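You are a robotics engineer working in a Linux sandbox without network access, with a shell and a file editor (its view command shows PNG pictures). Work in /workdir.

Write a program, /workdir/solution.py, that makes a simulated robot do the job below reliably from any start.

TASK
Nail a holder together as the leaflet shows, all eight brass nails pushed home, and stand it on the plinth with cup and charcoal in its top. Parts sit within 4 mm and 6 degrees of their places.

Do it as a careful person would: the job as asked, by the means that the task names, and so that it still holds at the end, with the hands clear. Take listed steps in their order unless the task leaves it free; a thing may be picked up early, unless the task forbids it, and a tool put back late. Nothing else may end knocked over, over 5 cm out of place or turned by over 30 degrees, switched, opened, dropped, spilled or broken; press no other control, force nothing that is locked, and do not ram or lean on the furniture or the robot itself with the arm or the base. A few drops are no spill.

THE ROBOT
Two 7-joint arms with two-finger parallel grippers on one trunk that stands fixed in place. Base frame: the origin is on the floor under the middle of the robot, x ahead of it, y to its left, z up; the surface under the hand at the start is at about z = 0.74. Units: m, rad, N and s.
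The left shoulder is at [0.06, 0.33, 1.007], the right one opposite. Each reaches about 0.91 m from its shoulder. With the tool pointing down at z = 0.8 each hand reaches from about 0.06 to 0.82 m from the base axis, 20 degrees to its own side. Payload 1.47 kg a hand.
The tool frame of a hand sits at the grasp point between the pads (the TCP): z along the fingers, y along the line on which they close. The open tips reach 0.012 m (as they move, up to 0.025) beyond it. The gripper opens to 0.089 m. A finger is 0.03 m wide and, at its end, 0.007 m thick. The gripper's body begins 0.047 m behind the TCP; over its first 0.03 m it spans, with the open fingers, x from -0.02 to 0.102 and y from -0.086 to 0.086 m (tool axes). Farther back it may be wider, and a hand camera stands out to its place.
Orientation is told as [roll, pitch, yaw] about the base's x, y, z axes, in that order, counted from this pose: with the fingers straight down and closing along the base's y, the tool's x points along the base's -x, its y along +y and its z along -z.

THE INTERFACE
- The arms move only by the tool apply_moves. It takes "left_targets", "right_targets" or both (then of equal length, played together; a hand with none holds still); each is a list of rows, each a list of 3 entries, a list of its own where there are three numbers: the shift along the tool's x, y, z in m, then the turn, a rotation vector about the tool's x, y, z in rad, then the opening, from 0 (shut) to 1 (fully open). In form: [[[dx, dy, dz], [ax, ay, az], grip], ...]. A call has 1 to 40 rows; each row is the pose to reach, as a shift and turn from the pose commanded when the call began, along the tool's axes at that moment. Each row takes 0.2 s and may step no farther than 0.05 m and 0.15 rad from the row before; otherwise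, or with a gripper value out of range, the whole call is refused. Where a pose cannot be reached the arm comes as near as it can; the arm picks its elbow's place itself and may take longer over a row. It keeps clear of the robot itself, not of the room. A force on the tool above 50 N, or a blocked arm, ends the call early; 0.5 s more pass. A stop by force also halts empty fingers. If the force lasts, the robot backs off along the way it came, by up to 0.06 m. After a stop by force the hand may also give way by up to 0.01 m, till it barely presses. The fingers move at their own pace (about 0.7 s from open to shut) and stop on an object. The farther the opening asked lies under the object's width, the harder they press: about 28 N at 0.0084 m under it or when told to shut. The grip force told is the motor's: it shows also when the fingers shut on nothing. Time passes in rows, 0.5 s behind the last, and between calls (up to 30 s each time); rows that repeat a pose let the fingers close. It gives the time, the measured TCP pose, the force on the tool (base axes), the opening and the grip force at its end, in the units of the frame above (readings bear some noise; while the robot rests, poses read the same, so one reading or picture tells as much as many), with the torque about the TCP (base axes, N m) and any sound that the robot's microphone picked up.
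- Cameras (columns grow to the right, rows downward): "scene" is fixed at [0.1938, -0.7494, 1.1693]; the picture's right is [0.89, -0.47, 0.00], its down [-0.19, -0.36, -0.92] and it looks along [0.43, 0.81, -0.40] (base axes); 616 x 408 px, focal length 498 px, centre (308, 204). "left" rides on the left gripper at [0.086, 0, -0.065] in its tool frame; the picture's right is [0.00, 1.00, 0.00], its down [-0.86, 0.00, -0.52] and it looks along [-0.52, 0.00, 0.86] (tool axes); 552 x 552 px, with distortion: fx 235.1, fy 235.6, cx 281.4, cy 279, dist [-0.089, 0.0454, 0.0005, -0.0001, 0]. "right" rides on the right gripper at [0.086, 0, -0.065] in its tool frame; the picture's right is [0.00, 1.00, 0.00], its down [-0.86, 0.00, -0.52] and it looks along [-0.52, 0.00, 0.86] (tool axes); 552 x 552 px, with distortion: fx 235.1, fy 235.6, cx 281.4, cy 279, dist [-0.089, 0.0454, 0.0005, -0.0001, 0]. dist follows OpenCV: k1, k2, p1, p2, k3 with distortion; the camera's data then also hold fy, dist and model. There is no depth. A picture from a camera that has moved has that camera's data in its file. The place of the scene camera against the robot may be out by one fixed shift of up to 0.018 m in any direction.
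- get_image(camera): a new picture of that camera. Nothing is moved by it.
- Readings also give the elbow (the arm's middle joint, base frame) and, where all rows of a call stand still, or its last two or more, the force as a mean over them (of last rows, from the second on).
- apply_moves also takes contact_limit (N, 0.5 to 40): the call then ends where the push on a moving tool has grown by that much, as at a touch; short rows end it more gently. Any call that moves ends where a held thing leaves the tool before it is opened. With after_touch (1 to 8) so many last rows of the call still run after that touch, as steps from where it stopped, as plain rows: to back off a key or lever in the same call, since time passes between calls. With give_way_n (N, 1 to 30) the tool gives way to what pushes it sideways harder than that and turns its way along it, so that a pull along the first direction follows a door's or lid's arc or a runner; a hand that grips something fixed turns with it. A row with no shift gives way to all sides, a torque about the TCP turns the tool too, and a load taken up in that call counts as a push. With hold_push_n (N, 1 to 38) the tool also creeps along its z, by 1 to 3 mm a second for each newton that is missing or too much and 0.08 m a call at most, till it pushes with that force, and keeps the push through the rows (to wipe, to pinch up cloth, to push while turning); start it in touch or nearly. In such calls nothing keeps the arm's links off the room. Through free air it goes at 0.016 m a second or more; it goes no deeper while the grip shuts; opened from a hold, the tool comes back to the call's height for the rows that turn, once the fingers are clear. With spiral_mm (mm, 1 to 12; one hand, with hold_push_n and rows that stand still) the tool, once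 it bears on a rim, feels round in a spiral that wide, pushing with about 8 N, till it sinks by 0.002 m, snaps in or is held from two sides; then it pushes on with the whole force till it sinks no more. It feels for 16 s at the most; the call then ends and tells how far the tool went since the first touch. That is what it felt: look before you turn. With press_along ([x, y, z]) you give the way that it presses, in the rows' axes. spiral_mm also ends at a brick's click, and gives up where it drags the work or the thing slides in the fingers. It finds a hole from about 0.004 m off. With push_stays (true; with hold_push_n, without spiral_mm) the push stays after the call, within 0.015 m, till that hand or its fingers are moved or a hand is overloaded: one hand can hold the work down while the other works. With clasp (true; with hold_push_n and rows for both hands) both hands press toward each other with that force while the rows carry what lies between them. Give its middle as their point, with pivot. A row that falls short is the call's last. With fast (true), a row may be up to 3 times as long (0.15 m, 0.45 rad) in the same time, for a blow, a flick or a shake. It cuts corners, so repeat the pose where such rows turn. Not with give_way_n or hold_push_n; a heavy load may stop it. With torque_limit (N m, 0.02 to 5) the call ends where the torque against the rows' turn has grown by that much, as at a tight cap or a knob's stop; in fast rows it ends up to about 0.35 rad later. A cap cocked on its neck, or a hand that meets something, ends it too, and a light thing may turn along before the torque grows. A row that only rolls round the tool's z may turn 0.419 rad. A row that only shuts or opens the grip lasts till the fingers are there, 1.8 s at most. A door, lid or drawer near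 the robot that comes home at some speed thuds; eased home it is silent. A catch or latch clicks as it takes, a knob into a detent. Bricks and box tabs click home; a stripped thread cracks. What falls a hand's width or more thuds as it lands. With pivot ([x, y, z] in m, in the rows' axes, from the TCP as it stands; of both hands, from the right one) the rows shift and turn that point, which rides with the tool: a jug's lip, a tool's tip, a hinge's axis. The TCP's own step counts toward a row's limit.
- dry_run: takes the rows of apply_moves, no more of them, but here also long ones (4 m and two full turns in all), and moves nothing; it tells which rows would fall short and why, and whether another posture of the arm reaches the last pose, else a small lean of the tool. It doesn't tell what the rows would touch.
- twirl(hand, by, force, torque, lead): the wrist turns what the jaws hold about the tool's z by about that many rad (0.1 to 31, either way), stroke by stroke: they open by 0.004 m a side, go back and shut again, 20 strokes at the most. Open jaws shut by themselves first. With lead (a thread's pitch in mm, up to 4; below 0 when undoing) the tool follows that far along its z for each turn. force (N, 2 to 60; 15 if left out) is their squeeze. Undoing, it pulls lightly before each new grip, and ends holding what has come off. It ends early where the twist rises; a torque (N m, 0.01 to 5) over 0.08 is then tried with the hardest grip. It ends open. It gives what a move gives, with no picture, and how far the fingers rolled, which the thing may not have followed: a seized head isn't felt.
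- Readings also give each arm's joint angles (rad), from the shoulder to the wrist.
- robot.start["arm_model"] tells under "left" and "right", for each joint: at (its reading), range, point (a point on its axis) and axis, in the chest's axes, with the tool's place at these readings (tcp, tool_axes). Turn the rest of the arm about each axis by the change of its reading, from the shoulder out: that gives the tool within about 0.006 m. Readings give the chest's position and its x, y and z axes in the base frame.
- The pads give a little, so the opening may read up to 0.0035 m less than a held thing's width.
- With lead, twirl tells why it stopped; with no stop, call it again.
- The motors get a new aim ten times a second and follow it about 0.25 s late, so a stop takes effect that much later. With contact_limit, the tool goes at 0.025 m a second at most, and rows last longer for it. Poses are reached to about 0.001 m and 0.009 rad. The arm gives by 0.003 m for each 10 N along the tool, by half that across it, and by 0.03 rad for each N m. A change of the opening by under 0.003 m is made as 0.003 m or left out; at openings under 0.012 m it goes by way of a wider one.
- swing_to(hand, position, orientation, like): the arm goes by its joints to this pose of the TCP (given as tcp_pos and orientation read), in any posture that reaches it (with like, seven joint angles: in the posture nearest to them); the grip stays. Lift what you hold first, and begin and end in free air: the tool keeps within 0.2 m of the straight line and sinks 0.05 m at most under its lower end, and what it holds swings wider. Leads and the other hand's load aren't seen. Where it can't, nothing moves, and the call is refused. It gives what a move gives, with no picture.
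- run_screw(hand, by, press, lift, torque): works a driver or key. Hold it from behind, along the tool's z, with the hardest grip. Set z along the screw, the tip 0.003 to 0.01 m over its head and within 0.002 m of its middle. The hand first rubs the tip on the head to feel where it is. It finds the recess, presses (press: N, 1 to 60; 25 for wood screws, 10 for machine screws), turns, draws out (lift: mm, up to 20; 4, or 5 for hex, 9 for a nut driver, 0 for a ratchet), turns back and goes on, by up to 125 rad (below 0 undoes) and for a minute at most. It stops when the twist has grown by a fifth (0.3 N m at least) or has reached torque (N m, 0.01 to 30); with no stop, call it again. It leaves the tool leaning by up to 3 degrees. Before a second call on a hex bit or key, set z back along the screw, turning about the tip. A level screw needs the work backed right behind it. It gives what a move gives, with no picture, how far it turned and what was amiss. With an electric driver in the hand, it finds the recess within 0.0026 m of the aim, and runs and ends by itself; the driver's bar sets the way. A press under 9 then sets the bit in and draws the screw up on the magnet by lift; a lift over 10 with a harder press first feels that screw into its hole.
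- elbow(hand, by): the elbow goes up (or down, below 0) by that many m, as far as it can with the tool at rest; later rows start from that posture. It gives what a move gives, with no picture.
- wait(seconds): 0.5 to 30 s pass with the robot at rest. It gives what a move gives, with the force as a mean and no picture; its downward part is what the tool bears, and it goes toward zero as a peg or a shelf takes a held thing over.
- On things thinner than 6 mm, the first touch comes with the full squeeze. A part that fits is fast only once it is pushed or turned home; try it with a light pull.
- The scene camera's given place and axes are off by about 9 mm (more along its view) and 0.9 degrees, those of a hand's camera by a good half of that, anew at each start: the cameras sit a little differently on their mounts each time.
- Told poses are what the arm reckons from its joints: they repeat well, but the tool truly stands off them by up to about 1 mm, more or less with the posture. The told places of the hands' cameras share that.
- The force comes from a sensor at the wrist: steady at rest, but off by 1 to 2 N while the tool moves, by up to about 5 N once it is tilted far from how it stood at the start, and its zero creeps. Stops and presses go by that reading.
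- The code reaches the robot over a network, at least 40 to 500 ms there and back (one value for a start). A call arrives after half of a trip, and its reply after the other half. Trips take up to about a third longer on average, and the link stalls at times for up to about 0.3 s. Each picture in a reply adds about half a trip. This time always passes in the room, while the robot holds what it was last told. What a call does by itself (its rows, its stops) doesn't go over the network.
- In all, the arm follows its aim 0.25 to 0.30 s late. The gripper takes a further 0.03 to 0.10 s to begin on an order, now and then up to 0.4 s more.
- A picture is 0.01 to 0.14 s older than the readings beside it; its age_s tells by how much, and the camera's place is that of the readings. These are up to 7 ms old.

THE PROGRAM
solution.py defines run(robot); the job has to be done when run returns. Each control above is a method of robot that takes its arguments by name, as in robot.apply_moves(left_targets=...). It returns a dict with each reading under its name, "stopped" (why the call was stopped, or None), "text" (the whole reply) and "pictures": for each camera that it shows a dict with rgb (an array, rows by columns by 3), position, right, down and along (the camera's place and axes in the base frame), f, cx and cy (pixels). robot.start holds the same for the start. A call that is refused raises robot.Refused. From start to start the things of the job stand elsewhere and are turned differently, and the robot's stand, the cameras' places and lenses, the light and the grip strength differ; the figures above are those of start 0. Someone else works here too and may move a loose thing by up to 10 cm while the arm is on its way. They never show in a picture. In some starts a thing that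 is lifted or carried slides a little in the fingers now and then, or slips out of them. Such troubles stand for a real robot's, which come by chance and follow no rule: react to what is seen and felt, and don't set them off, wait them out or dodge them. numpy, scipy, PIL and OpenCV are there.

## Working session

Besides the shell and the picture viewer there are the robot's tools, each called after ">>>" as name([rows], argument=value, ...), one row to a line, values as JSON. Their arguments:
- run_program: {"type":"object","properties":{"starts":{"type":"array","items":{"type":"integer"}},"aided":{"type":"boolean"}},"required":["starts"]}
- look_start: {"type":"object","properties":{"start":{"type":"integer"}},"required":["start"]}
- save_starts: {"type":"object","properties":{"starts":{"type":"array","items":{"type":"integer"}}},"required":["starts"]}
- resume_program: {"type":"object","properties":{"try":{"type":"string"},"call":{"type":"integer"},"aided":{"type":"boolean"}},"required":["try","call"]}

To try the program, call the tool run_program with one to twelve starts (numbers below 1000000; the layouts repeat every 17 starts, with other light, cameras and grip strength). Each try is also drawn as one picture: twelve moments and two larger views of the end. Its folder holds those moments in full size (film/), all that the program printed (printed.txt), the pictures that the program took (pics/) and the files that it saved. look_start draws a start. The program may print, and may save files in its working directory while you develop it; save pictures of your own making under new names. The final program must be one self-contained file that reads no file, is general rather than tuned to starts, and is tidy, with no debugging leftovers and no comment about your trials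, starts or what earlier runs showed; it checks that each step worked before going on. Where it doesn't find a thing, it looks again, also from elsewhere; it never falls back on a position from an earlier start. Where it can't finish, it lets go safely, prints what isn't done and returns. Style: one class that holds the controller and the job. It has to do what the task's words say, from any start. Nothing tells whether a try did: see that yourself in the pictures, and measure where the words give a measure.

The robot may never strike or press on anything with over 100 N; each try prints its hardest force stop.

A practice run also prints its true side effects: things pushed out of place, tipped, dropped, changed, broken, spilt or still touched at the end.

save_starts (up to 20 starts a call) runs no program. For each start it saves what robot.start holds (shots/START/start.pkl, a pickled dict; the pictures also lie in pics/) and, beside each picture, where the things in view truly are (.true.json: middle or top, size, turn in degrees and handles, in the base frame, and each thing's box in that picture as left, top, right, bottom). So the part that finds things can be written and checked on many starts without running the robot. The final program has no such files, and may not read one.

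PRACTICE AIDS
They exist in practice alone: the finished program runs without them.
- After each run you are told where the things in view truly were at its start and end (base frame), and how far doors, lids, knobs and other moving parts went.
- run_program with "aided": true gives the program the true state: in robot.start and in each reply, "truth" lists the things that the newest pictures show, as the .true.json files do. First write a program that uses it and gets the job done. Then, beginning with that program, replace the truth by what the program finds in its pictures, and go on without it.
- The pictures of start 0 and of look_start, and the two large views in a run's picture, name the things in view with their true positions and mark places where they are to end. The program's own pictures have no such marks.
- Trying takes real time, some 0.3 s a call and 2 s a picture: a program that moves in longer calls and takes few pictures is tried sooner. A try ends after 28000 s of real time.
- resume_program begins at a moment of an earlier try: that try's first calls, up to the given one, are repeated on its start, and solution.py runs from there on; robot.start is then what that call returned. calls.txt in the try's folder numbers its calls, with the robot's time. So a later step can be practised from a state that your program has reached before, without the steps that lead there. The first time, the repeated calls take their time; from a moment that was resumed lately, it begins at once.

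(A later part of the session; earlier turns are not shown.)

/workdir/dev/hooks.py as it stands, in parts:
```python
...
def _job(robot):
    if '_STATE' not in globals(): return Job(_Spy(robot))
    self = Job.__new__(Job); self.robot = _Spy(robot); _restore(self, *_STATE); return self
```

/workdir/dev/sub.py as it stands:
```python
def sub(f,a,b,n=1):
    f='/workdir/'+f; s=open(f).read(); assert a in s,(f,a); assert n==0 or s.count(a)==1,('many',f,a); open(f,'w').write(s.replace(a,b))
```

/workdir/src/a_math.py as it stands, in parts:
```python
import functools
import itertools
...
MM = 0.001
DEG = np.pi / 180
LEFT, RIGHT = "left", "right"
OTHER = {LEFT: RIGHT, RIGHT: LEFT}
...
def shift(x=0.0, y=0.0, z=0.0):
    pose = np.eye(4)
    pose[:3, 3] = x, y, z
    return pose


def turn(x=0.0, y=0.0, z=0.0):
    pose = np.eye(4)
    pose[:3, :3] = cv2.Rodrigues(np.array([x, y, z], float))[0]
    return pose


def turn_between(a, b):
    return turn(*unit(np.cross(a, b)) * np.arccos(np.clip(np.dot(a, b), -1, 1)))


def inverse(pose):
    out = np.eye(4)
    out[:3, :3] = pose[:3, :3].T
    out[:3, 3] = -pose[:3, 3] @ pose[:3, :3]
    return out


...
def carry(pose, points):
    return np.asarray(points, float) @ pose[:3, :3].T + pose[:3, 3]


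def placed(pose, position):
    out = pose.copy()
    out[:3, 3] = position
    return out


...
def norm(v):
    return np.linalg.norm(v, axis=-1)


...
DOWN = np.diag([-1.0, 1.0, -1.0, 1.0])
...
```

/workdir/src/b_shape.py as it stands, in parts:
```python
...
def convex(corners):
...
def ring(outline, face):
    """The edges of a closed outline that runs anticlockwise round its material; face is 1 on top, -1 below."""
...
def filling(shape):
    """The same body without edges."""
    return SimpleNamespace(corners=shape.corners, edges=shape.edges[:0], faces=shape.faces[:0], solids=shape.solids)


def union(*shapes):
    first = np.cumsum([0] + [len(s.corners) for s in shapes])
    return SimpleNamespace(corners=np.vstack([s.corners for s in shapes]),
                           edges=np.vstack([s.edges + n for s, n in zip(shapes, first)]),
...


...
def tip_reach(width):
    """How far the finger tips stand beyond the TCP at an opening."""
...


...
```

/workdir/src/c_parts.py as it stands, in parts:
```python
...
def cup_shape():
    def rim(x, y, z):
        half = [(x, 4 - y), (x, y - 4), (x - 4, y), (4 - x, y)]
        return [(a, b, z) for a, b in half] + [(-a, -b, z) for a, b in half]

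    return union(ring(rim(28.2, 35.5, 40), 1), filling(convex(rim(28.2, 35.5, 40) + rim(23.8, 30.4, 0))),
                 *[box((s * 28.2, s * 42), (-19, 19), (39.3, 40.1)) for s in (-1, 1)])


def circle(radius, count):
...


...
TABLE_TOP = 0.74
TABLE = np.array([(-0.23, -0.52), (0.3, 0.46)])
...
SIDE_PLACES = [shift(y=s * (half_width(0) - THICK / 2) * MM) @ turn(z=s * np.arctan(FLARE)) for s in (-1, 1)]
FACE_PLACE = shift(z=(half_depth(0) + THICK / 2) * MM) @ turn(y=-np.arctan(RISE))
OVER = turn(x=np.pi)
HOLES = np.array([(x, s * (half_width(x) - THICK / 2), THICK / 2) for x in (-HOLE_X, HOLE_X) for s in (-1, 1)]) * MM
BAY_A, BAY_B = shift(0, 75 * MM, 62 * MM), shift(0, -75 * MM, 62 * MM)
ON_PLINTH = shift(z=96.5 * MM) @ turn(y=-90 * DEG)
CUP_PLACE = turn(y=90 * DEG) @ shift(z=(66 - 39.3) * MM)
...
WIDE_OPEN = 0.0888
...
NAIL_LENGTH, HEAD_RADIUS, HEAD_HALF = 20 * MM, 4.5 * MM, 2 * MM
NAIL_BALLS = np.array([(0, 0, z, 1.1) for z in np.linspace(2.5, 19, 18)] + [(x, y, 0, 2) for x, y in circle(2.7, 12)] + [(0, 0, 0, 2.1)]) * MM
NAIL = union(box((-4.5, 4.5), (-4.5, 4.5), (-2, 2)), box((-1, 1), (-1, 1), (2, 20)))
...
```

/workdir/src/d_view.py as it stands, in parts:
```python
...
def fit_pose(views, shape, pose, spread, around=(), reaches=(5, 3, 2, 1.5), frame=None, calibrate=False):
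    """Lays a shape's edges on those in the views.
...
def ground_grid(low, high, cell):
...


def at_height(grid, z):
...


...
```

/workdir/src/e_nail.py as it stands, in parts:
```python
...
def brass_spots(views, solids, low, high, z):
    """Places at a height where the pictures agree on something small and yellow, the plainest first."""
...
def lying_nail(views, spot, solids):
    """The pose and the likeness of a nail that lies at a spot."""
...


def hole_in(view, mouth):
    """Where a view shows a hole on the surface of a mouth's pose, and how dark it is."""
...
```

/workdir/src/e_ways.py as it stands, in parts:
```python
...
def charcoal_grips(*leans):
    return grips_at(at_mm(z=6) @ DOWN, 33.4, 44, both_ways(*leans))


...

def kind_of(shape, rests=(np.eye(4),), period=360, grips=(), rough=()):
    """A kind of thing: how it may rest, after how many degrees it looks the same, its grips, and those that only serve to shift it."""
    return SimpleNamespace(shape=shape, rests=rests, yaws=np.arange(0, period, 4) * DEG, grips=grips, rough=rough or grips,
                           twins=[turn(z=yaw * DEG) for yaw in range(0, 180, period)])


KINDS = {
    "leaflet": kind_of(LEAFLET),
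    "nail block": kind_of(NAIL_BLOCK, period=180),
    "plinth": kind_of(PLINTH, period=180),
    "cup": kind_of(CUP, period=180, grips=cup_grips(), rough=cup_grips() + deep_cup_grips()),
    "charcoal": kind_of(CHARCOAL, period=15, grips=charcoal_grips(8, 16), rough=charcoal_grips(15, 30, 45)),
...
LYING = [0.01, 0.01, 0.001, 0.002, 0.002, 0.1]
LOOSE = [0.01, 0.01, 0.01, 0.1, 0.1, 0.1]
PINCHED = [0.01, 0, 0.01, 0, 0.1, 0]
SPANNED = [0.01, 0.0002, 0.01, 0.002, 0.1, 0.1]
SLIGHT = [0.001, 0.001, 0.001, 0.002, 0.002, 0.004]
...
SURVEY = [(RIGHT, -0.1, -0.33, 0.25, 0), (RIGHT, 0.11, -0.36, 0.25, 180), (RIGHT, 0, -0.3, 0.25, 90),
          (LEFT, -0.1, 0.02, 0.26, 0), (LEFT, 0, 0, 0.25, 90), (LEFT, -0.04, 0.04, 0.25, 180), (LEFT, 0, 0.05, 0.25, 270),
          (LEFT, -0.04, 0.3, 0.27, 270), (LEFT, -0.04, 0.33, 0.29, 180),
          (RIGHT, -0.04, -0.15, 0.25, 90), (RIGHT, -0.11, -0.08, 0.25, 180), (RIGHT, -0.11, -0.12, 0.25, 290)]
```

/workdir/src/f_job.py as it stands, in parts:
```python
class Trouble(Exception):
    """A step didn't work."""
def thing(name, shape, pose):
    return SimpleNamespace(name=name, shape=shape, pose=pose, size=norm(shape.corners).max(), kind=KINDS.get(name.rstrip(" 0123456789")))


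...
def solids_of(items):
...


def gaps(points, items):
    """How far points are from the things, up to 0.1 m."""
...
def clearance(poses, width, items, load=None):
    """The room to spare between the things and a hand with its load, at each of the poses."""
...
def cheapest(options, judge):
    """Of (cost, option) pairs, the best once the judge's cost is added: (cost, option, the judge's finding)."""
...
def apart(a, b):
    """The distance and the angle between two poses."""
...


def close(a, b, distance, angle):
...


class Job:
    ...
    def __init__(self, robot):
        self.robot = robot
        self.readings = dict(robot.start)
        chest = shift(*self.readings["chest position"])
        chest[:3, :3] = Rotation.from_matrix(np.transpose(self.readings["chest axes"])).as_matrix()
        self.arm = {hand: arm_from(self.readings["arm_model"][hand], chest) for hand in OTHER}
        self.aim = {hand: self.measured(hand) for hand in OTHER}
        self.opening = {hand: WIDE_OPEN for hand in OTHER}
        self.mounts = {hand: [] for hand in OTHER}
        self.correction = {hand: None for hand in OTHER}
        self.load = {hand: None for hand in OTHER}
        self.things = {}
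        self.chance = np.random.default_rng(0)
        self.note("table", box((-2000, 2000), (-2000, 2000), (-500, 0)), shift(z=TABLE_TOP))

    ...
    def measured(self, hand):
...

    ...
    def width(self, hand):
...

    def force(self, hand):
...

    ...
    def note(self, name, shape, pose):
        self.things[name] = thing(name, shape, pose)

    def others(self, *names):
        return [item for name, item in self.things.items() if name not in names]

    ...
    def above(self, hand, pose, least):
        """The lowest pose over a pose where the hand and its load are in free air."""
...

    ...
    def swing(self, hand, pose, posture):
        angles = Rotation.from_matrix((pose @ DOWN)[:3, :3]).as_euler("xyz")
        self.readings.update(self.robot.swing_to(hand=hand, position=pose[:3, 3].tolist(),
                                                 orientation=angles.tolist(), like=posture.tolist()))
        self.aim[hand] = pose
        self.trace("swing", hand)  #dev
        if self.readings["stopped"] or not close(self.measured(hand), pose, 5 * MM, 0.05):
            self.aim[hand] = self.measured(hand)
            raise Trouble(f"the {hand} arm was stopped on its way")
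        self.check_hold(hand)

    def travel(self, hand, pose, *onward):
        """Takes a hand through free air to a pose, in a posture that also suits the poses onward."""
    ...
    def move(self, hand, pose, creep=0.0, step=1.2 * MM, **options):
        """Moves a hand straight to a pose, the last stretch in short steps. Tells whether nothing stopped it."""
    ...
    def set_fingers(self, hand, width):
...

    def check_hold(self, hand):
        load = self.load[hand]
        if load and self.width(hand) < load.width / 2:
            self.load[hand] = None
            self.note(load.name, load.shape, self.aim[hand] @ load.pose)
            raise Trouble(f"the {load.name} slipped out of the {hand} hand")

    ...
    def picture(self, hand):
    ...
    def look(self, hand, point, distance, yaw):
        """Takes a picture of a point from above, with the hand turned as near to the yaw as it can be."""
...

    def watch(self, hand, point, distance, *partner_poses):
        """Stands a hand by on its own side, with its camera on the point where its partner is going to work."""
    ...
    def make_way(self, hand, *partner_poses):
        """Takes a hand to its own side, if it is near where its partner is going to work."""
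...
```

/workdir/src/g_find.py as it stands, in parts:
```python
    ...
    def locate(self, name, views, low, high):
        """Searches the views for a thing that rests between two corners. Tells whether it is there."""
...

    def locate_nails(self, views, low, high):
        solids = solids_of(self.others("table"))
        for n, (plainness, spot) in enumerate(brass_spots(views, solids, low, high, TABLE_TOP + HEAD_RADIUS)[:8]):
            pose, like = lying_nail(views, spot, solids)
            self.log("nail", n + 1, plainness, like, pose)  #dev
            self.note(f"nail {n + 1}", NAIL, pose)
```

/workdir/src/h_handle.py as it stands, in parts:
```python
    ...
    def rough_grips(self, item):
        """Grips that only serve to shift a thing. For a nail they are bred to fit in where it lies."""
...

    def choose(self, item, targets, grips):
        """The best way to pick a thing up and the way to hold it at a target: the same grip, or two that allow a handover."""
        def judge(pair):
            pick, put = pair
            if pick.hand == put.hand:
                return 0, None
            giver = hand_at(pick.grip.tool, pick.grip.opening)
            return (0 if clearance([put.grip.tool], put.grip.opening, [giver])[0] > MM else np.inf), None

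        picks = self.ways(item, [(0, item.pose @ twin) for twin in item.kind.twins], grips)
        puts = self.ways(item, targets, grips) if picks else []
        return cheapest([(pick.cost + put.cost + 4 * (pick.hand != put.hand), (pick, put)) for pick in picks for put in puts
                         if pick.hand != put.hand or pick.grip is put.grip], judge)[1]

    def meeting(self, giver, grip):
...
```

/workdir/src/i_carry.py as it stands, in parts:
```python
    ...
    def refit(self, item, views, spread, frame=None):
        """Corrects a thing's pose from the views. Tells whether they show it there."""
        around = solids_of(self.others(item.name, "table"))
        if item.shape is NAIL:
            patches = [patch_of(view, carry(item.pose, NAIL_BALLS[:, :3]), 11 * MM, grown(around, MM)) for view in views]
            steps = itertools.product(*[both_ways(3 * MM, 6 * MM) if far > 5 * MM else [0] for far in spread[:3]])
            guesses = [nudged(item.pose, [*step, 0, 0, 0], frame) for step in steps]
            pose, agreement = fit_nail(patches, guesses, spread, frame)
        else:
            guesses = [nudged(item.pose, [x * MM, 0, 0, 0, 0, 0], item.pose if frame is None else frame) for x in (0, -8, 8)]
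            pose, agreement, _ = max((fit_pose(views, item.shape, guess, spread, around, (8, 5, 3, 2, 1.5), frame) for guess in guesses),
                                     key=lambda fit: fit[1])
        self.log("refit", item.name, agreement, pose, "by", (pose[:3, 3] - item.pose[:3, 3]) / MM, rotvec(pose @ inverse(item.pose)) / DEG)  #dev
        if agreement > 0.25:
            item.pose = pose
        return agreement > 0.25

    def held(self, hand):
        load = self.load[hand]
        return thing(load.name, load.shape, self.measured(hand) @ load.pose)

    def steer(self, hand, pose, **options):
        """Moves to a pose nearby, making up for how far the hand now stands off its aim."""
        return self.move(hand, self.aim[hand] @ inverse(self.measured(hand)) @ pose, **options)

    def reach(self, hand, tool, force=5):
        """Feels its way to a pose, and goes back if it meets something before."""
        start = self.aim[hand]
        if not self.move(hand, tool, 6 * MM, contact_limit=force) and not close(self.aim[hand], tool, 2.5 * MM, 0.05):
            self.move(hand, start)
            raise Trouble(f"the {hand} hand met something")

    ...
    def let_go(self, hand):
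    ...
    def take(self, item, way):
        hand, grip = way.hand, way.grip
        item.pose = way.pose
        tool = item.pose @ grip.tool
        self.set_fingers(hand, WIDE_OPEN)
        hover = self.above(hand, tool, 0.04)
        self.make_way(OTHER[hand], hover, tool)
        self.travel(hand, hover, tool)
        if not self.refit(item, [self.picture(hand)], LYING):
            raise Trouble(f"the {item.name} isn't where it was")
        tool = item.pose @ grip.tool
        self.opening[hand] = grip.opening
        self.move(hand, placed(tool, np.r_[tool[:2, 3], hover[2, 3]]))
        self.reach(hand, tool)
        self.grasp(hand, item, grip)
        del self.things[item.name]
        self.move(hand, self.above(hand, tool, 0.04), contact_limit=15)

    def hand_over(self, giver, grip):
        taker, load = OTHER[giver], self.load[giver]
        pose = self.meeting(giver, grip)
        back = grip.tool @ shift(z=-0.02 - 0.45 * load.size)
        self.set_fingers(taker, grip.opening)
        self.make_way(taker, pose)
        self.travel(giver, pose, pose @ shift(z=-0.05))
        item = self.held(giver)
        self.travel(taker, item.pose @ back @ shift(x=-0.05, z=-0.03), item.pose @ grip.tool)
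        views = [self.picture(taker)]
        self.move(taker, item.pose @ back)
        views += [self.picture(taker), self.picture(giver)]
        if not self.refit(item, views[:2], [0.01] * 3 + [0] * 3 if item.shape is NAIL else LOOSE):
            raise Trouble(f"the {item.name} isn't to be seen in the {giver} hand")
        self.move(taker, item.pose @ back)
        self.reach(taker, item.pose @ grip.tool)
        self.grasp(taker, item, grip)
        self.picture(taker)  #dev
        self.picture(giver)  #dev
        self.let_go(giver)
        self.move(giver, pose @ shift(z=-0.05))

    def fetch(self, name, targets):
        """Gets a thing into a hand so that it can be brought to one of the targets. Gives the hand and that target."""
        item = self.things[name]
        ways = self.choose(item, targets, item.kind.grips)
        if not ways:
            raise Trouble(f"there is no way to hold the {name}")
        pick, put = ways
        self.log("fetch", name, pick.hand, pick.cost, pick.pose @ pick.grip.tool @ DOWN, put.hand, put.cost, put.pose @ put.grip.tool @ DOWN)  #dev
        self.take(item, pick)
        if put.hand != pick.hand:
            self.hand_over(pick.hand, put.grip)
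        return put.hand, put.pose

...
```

View /workdir/tmp/m.png

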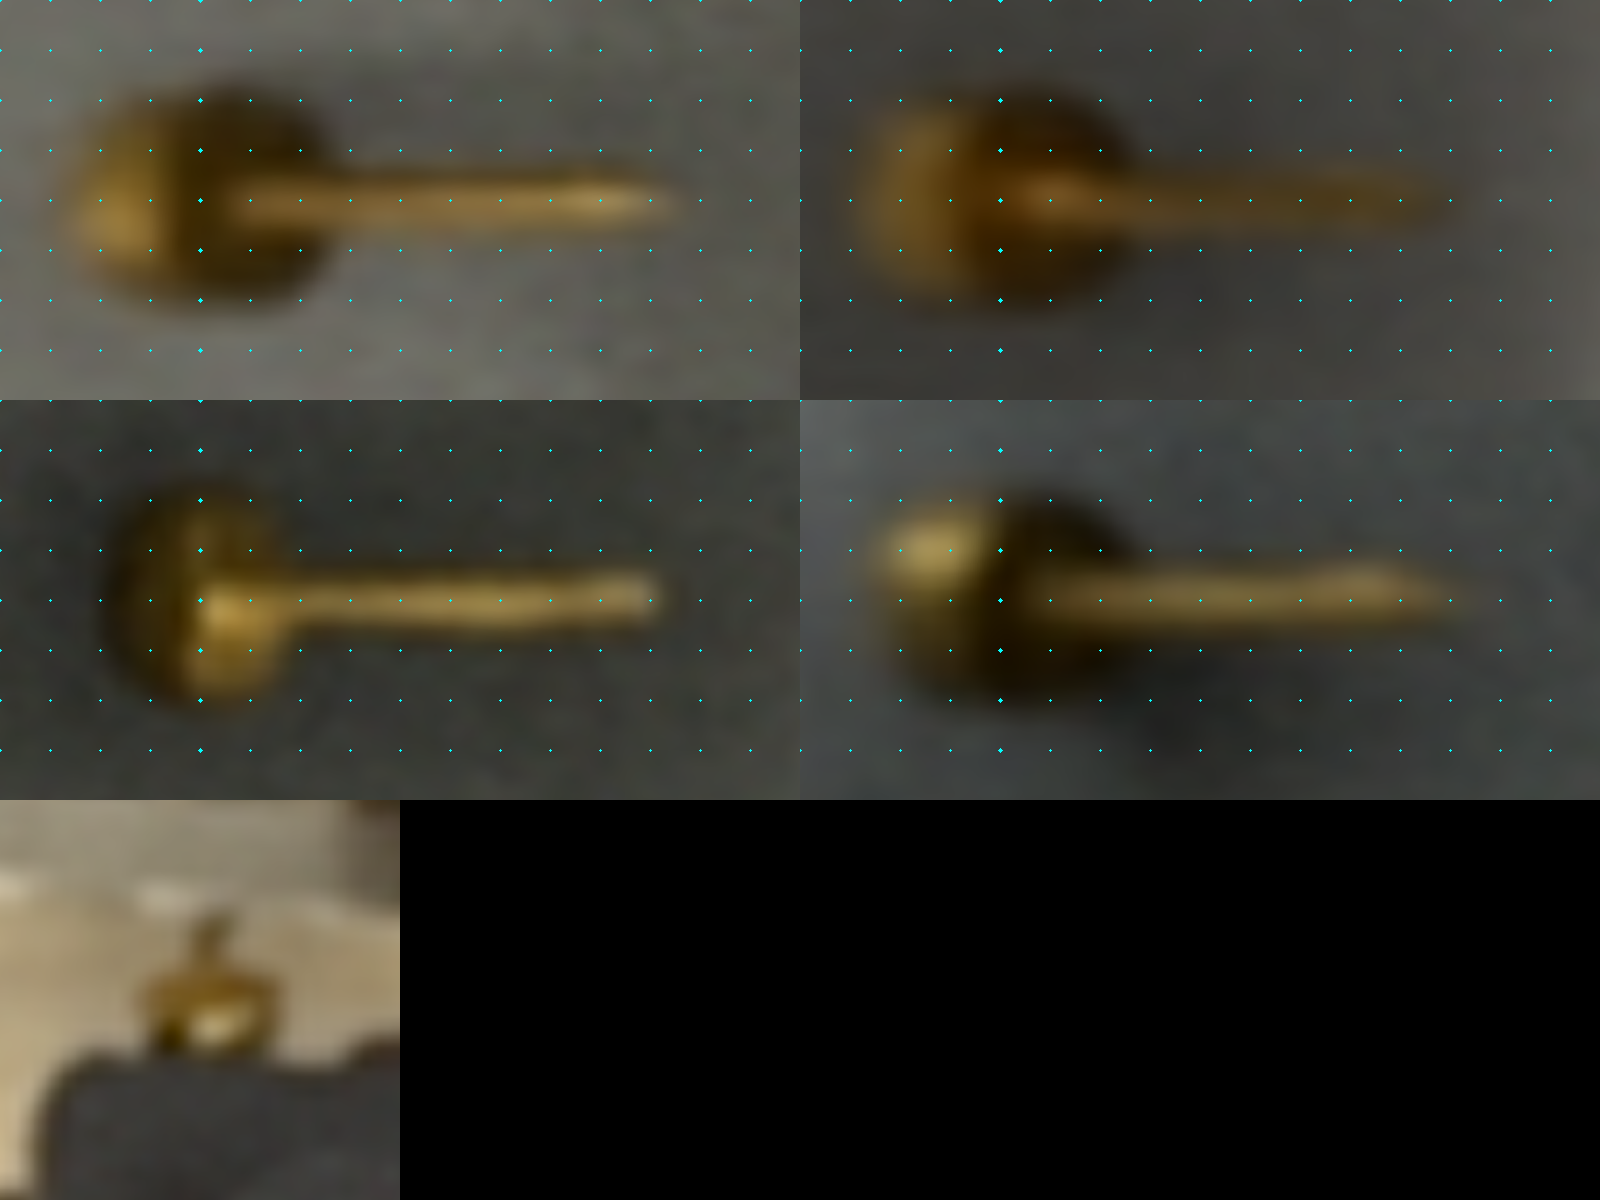

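```bash
cd /workdir && python3 - <<'E'
exec(open('/workdir/dev/sub.py').read())
sub('src/c_parts.py',"NAIL_BALLS = np.array([(0, 0, z, 1.1) for z in np.linspace(2.5, 19, 18)] + [(x, y, 0, 2) for x, y in circle(2.7, 12)] + [(0, 0, 0, 2.1)]) * MM",
"NAIL_BALLS = np.array([(0, 0, z, min(1.05, 0.45 * (20 - z))) for z in np.linspace(2.5, 19, 18)] + [(0, 0, 0, 2.1)]\n                      + [(x, y, 0.6, 1.5) for x, y in circle(3.15, 14)] + [(x, y, -0.1, 1.9) for x, y in circle(2.1, 7)]) * MM")
sub('src/f_job.py',"kind=KINDS.get(name.rstrip(\" 0123456789\")))","lost=False,\n                           kind=KINDS.get(name.rstrip(\" 0123456789\")))")
sub('src/f_job.py','''            self.note(load.name, load.shape, self.aim[hand] @ load.pose)
''','''            self.note(load.name, load.shape, self.aim[hand] @ load.pose).lost = True
''')
sub('src/f_job.py',"        self.things[name] = thing(name, shape, pose)\n","        self.things[name] = thing(name, shape, pose)\n        return self.things[name]\n")
sub('src/f_job.py',"if name not in names]","if name not in names and not item.lost]\n\n    def loose_nails(self):\n        return [item for item in self.others() if item.shape is NAIL]")
sub('src/f_job.py','''            self.aim[hand] = self.measured(hand)
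            raise Trouble(f"the {hand} arm was stopped on its way")
''','''            self.aim[hand] = self.measured(hand)
            self.check_hold(hand)
            raise Trouble(f"the {hand} arm was stopped on its way")
''')
sub('src/f_job.py',"        self.chance =","        self.nail_numbers = itertools.count(1)\n        self.chance =")
sub('src/e_ways.py',"33.4, 44, both_ways","33.4, 38, both_ways")
sub('src/e_ways.py','''def kind_of(shape, rests=(np.eye(4),), period=360, grips=(), rough=()):''','''def kind_of(shape, rests=(np.eye(4),), period=360, grips=(), rough=()):''')
s=open('/workdir/src/g_find.py').read()
s=s[:s.index("    def locate_nails")]+'''    def locate_nails(self, views, low, high):
        """Adds the nails that the views show between two corners to those that are known."""
        solids = solids_of(item for item in self.others("table") if item.shape is not NAIL)
        for plainness, spot in brass_spots(views, solids, low, high, TABLE_TOP + HEAD_RADIUS)[:12]:
            if plainness > 0.09 and gaps(spot[None], self.loose_nails())[0] > 3 * MM:
                pose, like = lying_nail(views, spot, solids)
                self.log("nail", plainness, like, pose)  #dev
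                if like * plainness > 0.085:
                    self.note(f"nail {next(self.nail_numbers)}", NAIL, pose)
        return bool(self.loose_nails())

    def sweep(self):
        """Views of the whole table, from the hands that are free."""
        views = []
        for hand, x, y, distance, yaw in SURVEY:
            with contextlib.suppress(Trouble):
                point = carry(self.things["jig"].pose, [x, y, 0.02])
                views += [] if self.load[hand] else [self.look(hand, point, distance, yaw * DEG + self.chance.normal(0, 0.3))]
        return views

    def find_again(self, item):
        """Looks for a lost thing round the place where it last was, then all over the table."""
        point, corners = np.r_[item.pose[:2, 3], TABLE_TOP], self.things["jig"].pose[:2, 3] + TABLE
        hand = min(OTHER, key=lambda hand: norm(point - self.arm[hand].point[0]) + bool(self.load[hand]))
        self.set_fingers(hand, WIDE_OPEN)
        views = [self.look(hand, point, 0.26, yaw * DEG) for yaw in (270, 180, 90)]
        if not self.locate(item.name, views, point[:2] - 0.15, point[:2] + 0.15) and not self.locate(item.name, self.sweep(), *corners):
            raise Trouble(f"the {item.name} isn't to be seen")
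'''
open('/workdir/src/g_find.py','w').write(s)
sub('src/a_math.py',"import functools","import contextlib\nimport functools")
sub('src/h_handle.py','''    def choose(self, item, targets, grips):
        """The best way to pick a thing up and the way to hold it at a target: the same grip, or two that allow a handover."""
''','''    def choose(self, item, targets, grips, passing=4):
        """The best way to pick a thing up and the way to hold it at a target: the same grip, or two that allow a handover."""
''')
sub('src/h_handle.py','''        picks = self.ways(item, [(0, item.pose @ twin) for twin in item.kind.twins], grips)
        puts = self.ways(item, targets, grips) if picks else []
        return cheapest([(pick.cost + put.cost + 4 * (pick.hand != put.hand), (pick, put)) for pick in picks for put in puts
                         if pick.hand != put.hand or pick.grip is put.grip], judge)[1]
''','''        picks = [SimpleNamespace(cost=0, hand=hand, grip=item.grip) for hand in OTHER if self.load[hand] is item]
        grips = grips + [pick.grip for pick in picks]
        picks = picks or self.ways(item, [(0, item.pose @ twin) for twin in item.kind.twins], grips)
        puts = self.ways(item, targets, grips) if picks else []
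        return cheapest([(pick.cost + put.cost + (0 if pick.hand == put.hand else passing), (pick, put)) for pick in picks for put in puts
                         if pick.hand != put.hand or pick.grip is put.grip], judge)[1]
''')
sub('src/c_parts.py','''    return union(ring(rim(28.2, 35.5, 40), 1), filling(convex(rim(28.2, 35.5, 40) + rim(23.8, 30.4, 0))),
''','''    top, foot = rim(28.2, 35.5, 40), rim(23.8, 30.4, 0)
    walls = [[(x * k, y * k, z) for x, y, z in (top[i], top[i - 1], foot[i], foot[i - 1]) for k in (0.975, 1)] for i in range(8)]
    return union(ring(top, 1), *[filling(convex(wall)) for wall in walls + [foot + rim(23.8, 30.4, 0.8)]],
''')
s=open('/workdir/src/i_carry.py').read()
a=s.index("    def steer"); b=s.index("    def reach")
s=s[:a]+s[b:]
s=s[:s.index("    def fetch")]+'''    def fetch(self, item, targets):
        """Gets a thing into a hand so that it can be brought to one of the (cost, pose) targets. Gives the hand and that pose."""
        for _ in range(3):
            ways = self.choose(item, targets, item.kind.grips)
            if ways:
                pick, put = ways
                self.log("fetch", item.name, pick.hand, pick.cost, put.hand, put.cost, put.pose @ put.grip.tool @ DOWN)  #dev
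                if not self.load[pick.hand]:
                    self.take(item, pick)
                if put.hand != pick.hand:
                    self.hand_over(pick.hand, put.grip)
                return put.hand, put.pose
            item = self.set_aside(item)
        raise Trouble(f"there is no way to hold the {item.name}")

    def set_aside(self, item):
        """Lays a thing on a free part of the table that is easy to reach."""
        jig = self.things["jig"].pose
        spots = carry(jig, at_height(ground_grid(TABLE[0] + 0.04, TABLE[1] - 0.04, 0.01), 0.005)).reshape(-1, 3)
        room = gaps(spots, self.others(item.name, "table")) - min(item.size, 0.08)
        costs = np.where(room > 0.015, 15 * norm(spots[:, :2] - (0.42, -0.08)) + 150 * np.maximum(0.04 - room, 0), np.inf)
        targets = []
        while len(targets) < 32 and costs.min() < np.inf:
            spot = spots[costs.argmin()]
            targets += [(costs.min(), shift(*spot[:2], TABLE_TOP) @ turn(z=yaw * DEG) @ item.kind.rests[-1]) for yaw in range(0, 360, 45)]
            costs[norm(spots - spot) < 0.07] = np.inf
        ways = self.choose(item, targets, self.rough_grips(item) if item.name in self.things else [], np.inf)
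        if not ways:
            raise Trouble(f"there is no way to shift the {item.name}")
        pick, put = ways
        self.log("aside", item.name, pick.hand, pick.cost, put.cost, put.pose)  #dev
        if not self.load[pick.hand]:
            self.take(item, pick)
        tool = put.pose @ inverse(self.load[put.hand].pose)
        hover = self.above(put.hand, tool, 0.03)
        self.make_way(OTHER[put.hand], hover, tool)
        self.travel(put.hand, hover, tool)
        return self.set_down(put.hand, tool, 5)

    def set_down(self, hand, tool, force):
        load = self.load[hand]
        self.reach(hand, shift(z=-MM) @ tool, force, 4 * MM)
        item = self.note(load.name, load.shape, tool @ load.pose)
        self.let_go(hand)
        self.move(hand, self.above(hand, tool, 0.05))
        self.set_fingers(hand, WIDE_OPEN)
        return item

    def put(self, hand, base, place):
        load = self.load[hand]
        tool = base.pose @ place @ inverse(load.pose)
        hover = self.above(hand, tool, 0.02)
        self.watch(OTHER[hand], (base.pose @ place)[:3, 3] + (0, 0, 0.04), 0.2, hover, tool)
        self.travel(hand, hover, tool)
        views = [self.picture(hand), self.picture(OTHER[hand])]
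        item = self.held(hand)
        if base.kind:
            self.confirm(base, views, LYING)
        around = solids_of(self.others(base.name) + [item])
        seen = [fit_pose([view], base.shape, base.pose, SLIGHT, around) for view in views]
        self.log("base", *[x for s in seen for x in (s[1], inverse(base.pose) @ s[0])])  #dev
        views[1].camera = seen[0][0] @ inverse(seen[1][0]) @ views[1].camera
        self.measure_load(hand, views, PINCHED if load.width < 0.02 else SPANNED)
        tool = seen[0][0] @ place @ inverse(load.pose)
        self.move(hand, placed(tool, np.r_[tool[:2, 3], hover[2, 3] - 5 * MM]))
        item = self.set_down(hand, tool, 12)
        self.confirm(item, [self.picture(hand), self.picture(OTHER[hand])], LOOSE)

    def place(self, name, base, *places):
        """Brings a thing to any of its places on a base."""
        base = self.things[base]
        item = self.things.get(name) or self.load[LEFT] or self.load[RIGHT]
        hand, target = self.fetch(item, [(0, base.pose @ place) for place in places])
        place = inverse(base.pose) @ target
        self.put(hand, base, place)
        self.log("sits", name, *apart(self.things[name].pose, base.pose @ place))  #dev
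        if not close(self.things[name].pose, base.pose @ place, 3 * MM, 4 * DEG):
            raise Trouble(f"the {name} doesn't sit in its place")
'''
open('/workdir/src/i_carry.py','w').write(s)
sub('src/i_carry.py','''    def held(self, hand):
        load = self.load[hand]
        return thing(load.name, load.shape, self.measured(hand) @ load.pose)
''','''    def confirm(self, item, views, spread):
        if not self.refit(item, views, spread):
            item.lost = True
            raise Trouble(f"the {item.name} isn't where it was")

    def held(self, hand):
        load = self.load[hand]
        return thing(load.name, load.shape, self.measured(hand) @ load.pose)

    def measure_load(self, hand, views, spread):
        item = self.held(hand)
        if not self.refit(item, views, spread, self.measured(hand) @ shift(z=0.02)):
            raise Trouble(f"the {item.name} isn't to be seen in the {hand} hand")
        self.load[hand].pose = inverse(self.measured(hand)) @ item.pose
''')
sub('src/i_carry.py','''        around = solids_of(self.others(item.name, "table"))
''','''        loads = [self.held(hand) for hand, load in self.load.items() if load and load.name != item.name]
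        around = solids_of(self.others(item.name, "table") + loads)
''')
sub('src/i_carry.py',"0.25:","0.45:"); sub('src/i_carry.py',"> 0.25\n","> 0.45\n")
sub('src/i_carry.py',"def reach(self, hand, tool, force=5):","def reach(self, hand, tool, force=5, slack=2.5 * MM):")
sub('src/i_carry.py',"tool, 2.5 * MM, 0.05):","tool, slack, 0.05):")
sub('src/i_carry.py','''        if not self.refit(item, [self.picture(hand)], LYING):
            raise Trouble(f"the {item.name} isn't where it was")
''','''        self.confirm(item, [self.picture(hand)], LYING)
''')
sub('src/i_carry.py','''        views += [self.picture(taker), self.picture(giver)]
        if not self.refit(item, views[:2], [0.01] * 3 + [0] * 3 if item.shape is NAIL else LOOSE):
            raise Trouble(f"the {item.name} isn't to be seen in the {giver} hand")
''','''        self.measure_load(giver, views + [self.picture(taker)], [0.01] * 3 + [0] * 3 if item.shape is NAIL else LOOSE)
        item = self.held(giver)
''')
sub('src/i_carry.py','''        self.picture(taker)  #dev
        self.picture(giver)  #dev
''','')
E
cat > src/j_work.py <<'E'

    # Nailing

    def set_nail(self, mouth):
        """Sticks a nail into a hole, whose pose has z into the wood. Gives the hand and the hole as it has seen it."""
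        if not (self.load[LEFT] or self.load[RIGHT] or self.loose_nails()):
            if not self.locate_nails(self.sweep(), *(self.things["jig"].pose[:2, 3] + TABLE)):
                raise Trouble("no more nails are to be seen")
        nail = self.load[LEFT] or self.load[RIGHT] or min(self.loose_nails(), key=lambda item: (
            gaps(carry(item.pose, [[-0.03, 0, 0]]), self.others(item.name, "table"))[0] + self.chance.uniform(0, 0.02)))
        hand, target = self.fetch(nail, [(1.5 * abs(np.cos(yaw)), mouth @ turn(z=yaw) @ shift(z=-7 * MM)) for yaw in np.arange(0, 360, 30) * DEG])
        load, mouth = self.load[hand], placed(target, mouth[:3, 3])

        def at(depth):
            return mouth @ shift(z=depth * MM - NAIL_LENGTH) @ inverse(load.pose)

        self.watch(OTHER[hand], mouth[:3, 3], 0.12, at(-8), at(16))
        self.travel(hand, at(-25), at(16))
        self.reach(hand, at(-8))
        views = [self.picture(hand), self.picture(OTHER[hand])]
        (hole, darkness), (other, more) = [hole_in(view, mouth) for view in views]
        self.log("hole", (hole - mouth[:3, 3]) / MM, darkness, (other - mouth[:3, 3]) / MM, more)  #dev
        if darkness < 0.05:
            raise Trouble("a nail hole isn't to be seen")
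        views[1].camera, mouth = shift(*hole - other) @ views[1].camera, placed(mouth, hole)
        self.measure_load(hand, views, [0.01, 0.002, 0.01, 0.02, 0.2, 0])
        self.log("in hand", load.pose)  #dev
        self.move(hand, at(-5))
        if not self.move(hand, at(5), 10 * MM, 0.7 * MM, contact_limit=3) and not close(self.aim[hand], at(5), 2.5 * MM, 0.05):
            self.move(hand, at(-25))
            raise Trouble("a nail missed its hole")
        self.move(hand, at(19), 14 * MM, 0.8 * MM, contact_limit=16)
        self.log("pushed to", (inverse(mouth) @ self.held(hand).pose)[:3, 3] / MM + (0, 0, 20), self.force(hand))  #dev
        if not close(self.measured(hand), at(17), 7 * MM, 0.05):
            self.move(hand, at(-25))
            raise Trouble("a nail doesn't go into the side panel")
        self.let_go(hand)
        return hand, placed(turn_between(self.aim[hand][:3, 2], mouth[:3, 2]) @ self.aim[hand], hole)

    def push_home(self, hand, mouth):
        """Presses on a nail with the shut finger tips till its head lies on the wood."""
        def at(height):
            return mouth @ shift(z=-height * MM - tip_reach(0))

        self.move(hand, at(19))
        self.set_fingers(hand, 0)
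        self.move(hand, at(-22), 37 * MM, contact_limit=36)
        height = -(inverse(at(0)) @ self.measured(hand))[2, 3]
        self.log("pressed to", height / MM, self.force(hand))  #dev
        self.move(hand, at(30))
        self.set_fingers(hand, 0.03)  #dev
        self.picture(hand)  #dev
        self.log("TRUE", [(t['centre'], t['tilt'], t['foot_top_z']) for t in self.robot.truth or [] if 'dome' in t['name'] and norm(t['centre'] - mouth[:3, 3]) < 0.02], mouth[:3, 3])  #dev
        if not MM < height < 2 * HEAD_HALF + 2 * MM:
            raise Trouble("a nail doesn't go home")

    def nail_on(self, name):
        for hole in HOLES:
            self.persist(self.push_home, *self.persist(self.set_nail, self.things[name].pose @ shift(*hole) @ OVER))
            self.save("nailed")  #dev

    def join(self, name, panel, *parts):
        """Takes a nailed panel and the parts under it as one thing from now on."""
        self.note(name, KINDS[name].shape, self.things.pop(panel).pose @ inverse(FACE_PLACE))
        for part in parts:
            del self.things[part]

    # The job

    def recover(self):
        """Gets the hands into free air and finds what is lost."""
        for hand in OTHER:
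            if clearance([self.aim[hand]], self.width(hand), self.others(), self.load[hand])[0] < 10 * MM:
                self.move(hand, self.above(hand, self.aim[hand], 0.02), contact_limit=15)
        for item in [item for item in self.things.values() if item.lost]:
            if item.shape is NAIL:
                del self.things[item.name]
            else:
                self.find_again(item)

    def persist(self, step, *arguments, tries=5):
        """Does a step, and again as long as it runs into trouble."""
        for left in reversed(range(tries)):
            try:
                if left < tries - 1:
                    self.recover()
                return step(*arguments)
            except Trouble:
                self.log("TROUBLE", sys.exc_info()[1])  #dev
                if not left:
                    raise

    def steps(self):
        half = turn(z=np.pi)
        return [("find the things", self.survey),
                ("stand the first side panel in bay A", self.place, "side panel 1", "jig", BAY_A @ SIDE_PLACES[1]),
                ("stand the second side panel in bay A", self.place, "side panel 2", "jig", BAY_A @ SIDE_PLACES[0]),
                ("lay the first keyhole panel on", self.place, "keyhole panel 1", "jig", BAY_A @ FACE_PLACE),
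                ("nail the first keyhole panel", self.nail_on, "keyhole panel 1"),
                ("", self.join, "trough", "keyhole panel 1", "side panel 1", "side panel 2"),
                ("turn it over into bay B", self.place, "trough", "jig", BAY_B @ OVER),
                ("lay the second keyhole panel on", self.place, "keyhole panel 2", "jig", BAY_B @ FACE_PLACE),
                ("nail the second keyhole panel", self.nail_on, "keyhole panel 2"),
                ("", self.join, "holder", "keyhole panel 2", "trough"),
                ("stand the holder on the plinth", self.place, "holder", "plinth", ON_PLINTH, half @ ON_PLINTH),
                ("hang the cup in the holder", self.place, "cup", "holder", CUP_PLACE, CUP_PLACE @ half),
                ("lay the charcoal in the cup", self.place, "charcoal", "cup", shift(z=MM), shift(z=MM) @ half)]
E
cat > dev/x_all.py <<'E'
def run(robot):
    self=_job(robot)
    try:
        self.done=getattr(self,'done',0)
        for name,step,*a in self.steps()[self.done:]:
            self.log('=== STEP',name)
            self.persist(step,*a,tries=1 if step==self.nail_on else 4); self.done+=1; self.save('after '+name)
        print('ALL DONE')
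    except Trouble as e: print('FAILED',name,e)
    except Exception: print(name,_tb.format_exc()[-500:])
    print('real',round(_time.time()-_T0),'cpu',round(_time.process_time()))
E
python3 - <<'E'
exec(open('/workdir/dev/sub.py').read())
sub('src/f_job.py',"self.nail_numbers = itertools.count(1)","self.nails_seen = 0")
sub('src/g_find.py','''                    self.note(f"nail {next(self.nail_numbers)}", NAIL, pose)''','''                    self.nails_seen += 1
                    self.note(f"nail {self.nails_seen}", NAIL, pose)''')
E
python3 dev/build.py dev/x_all.py; df -h /workdir | tail -n 1; du -sh runs
```

```text
built 1681
/dev/vda        252G  2.2G   79G   3% /
725M	runs
```

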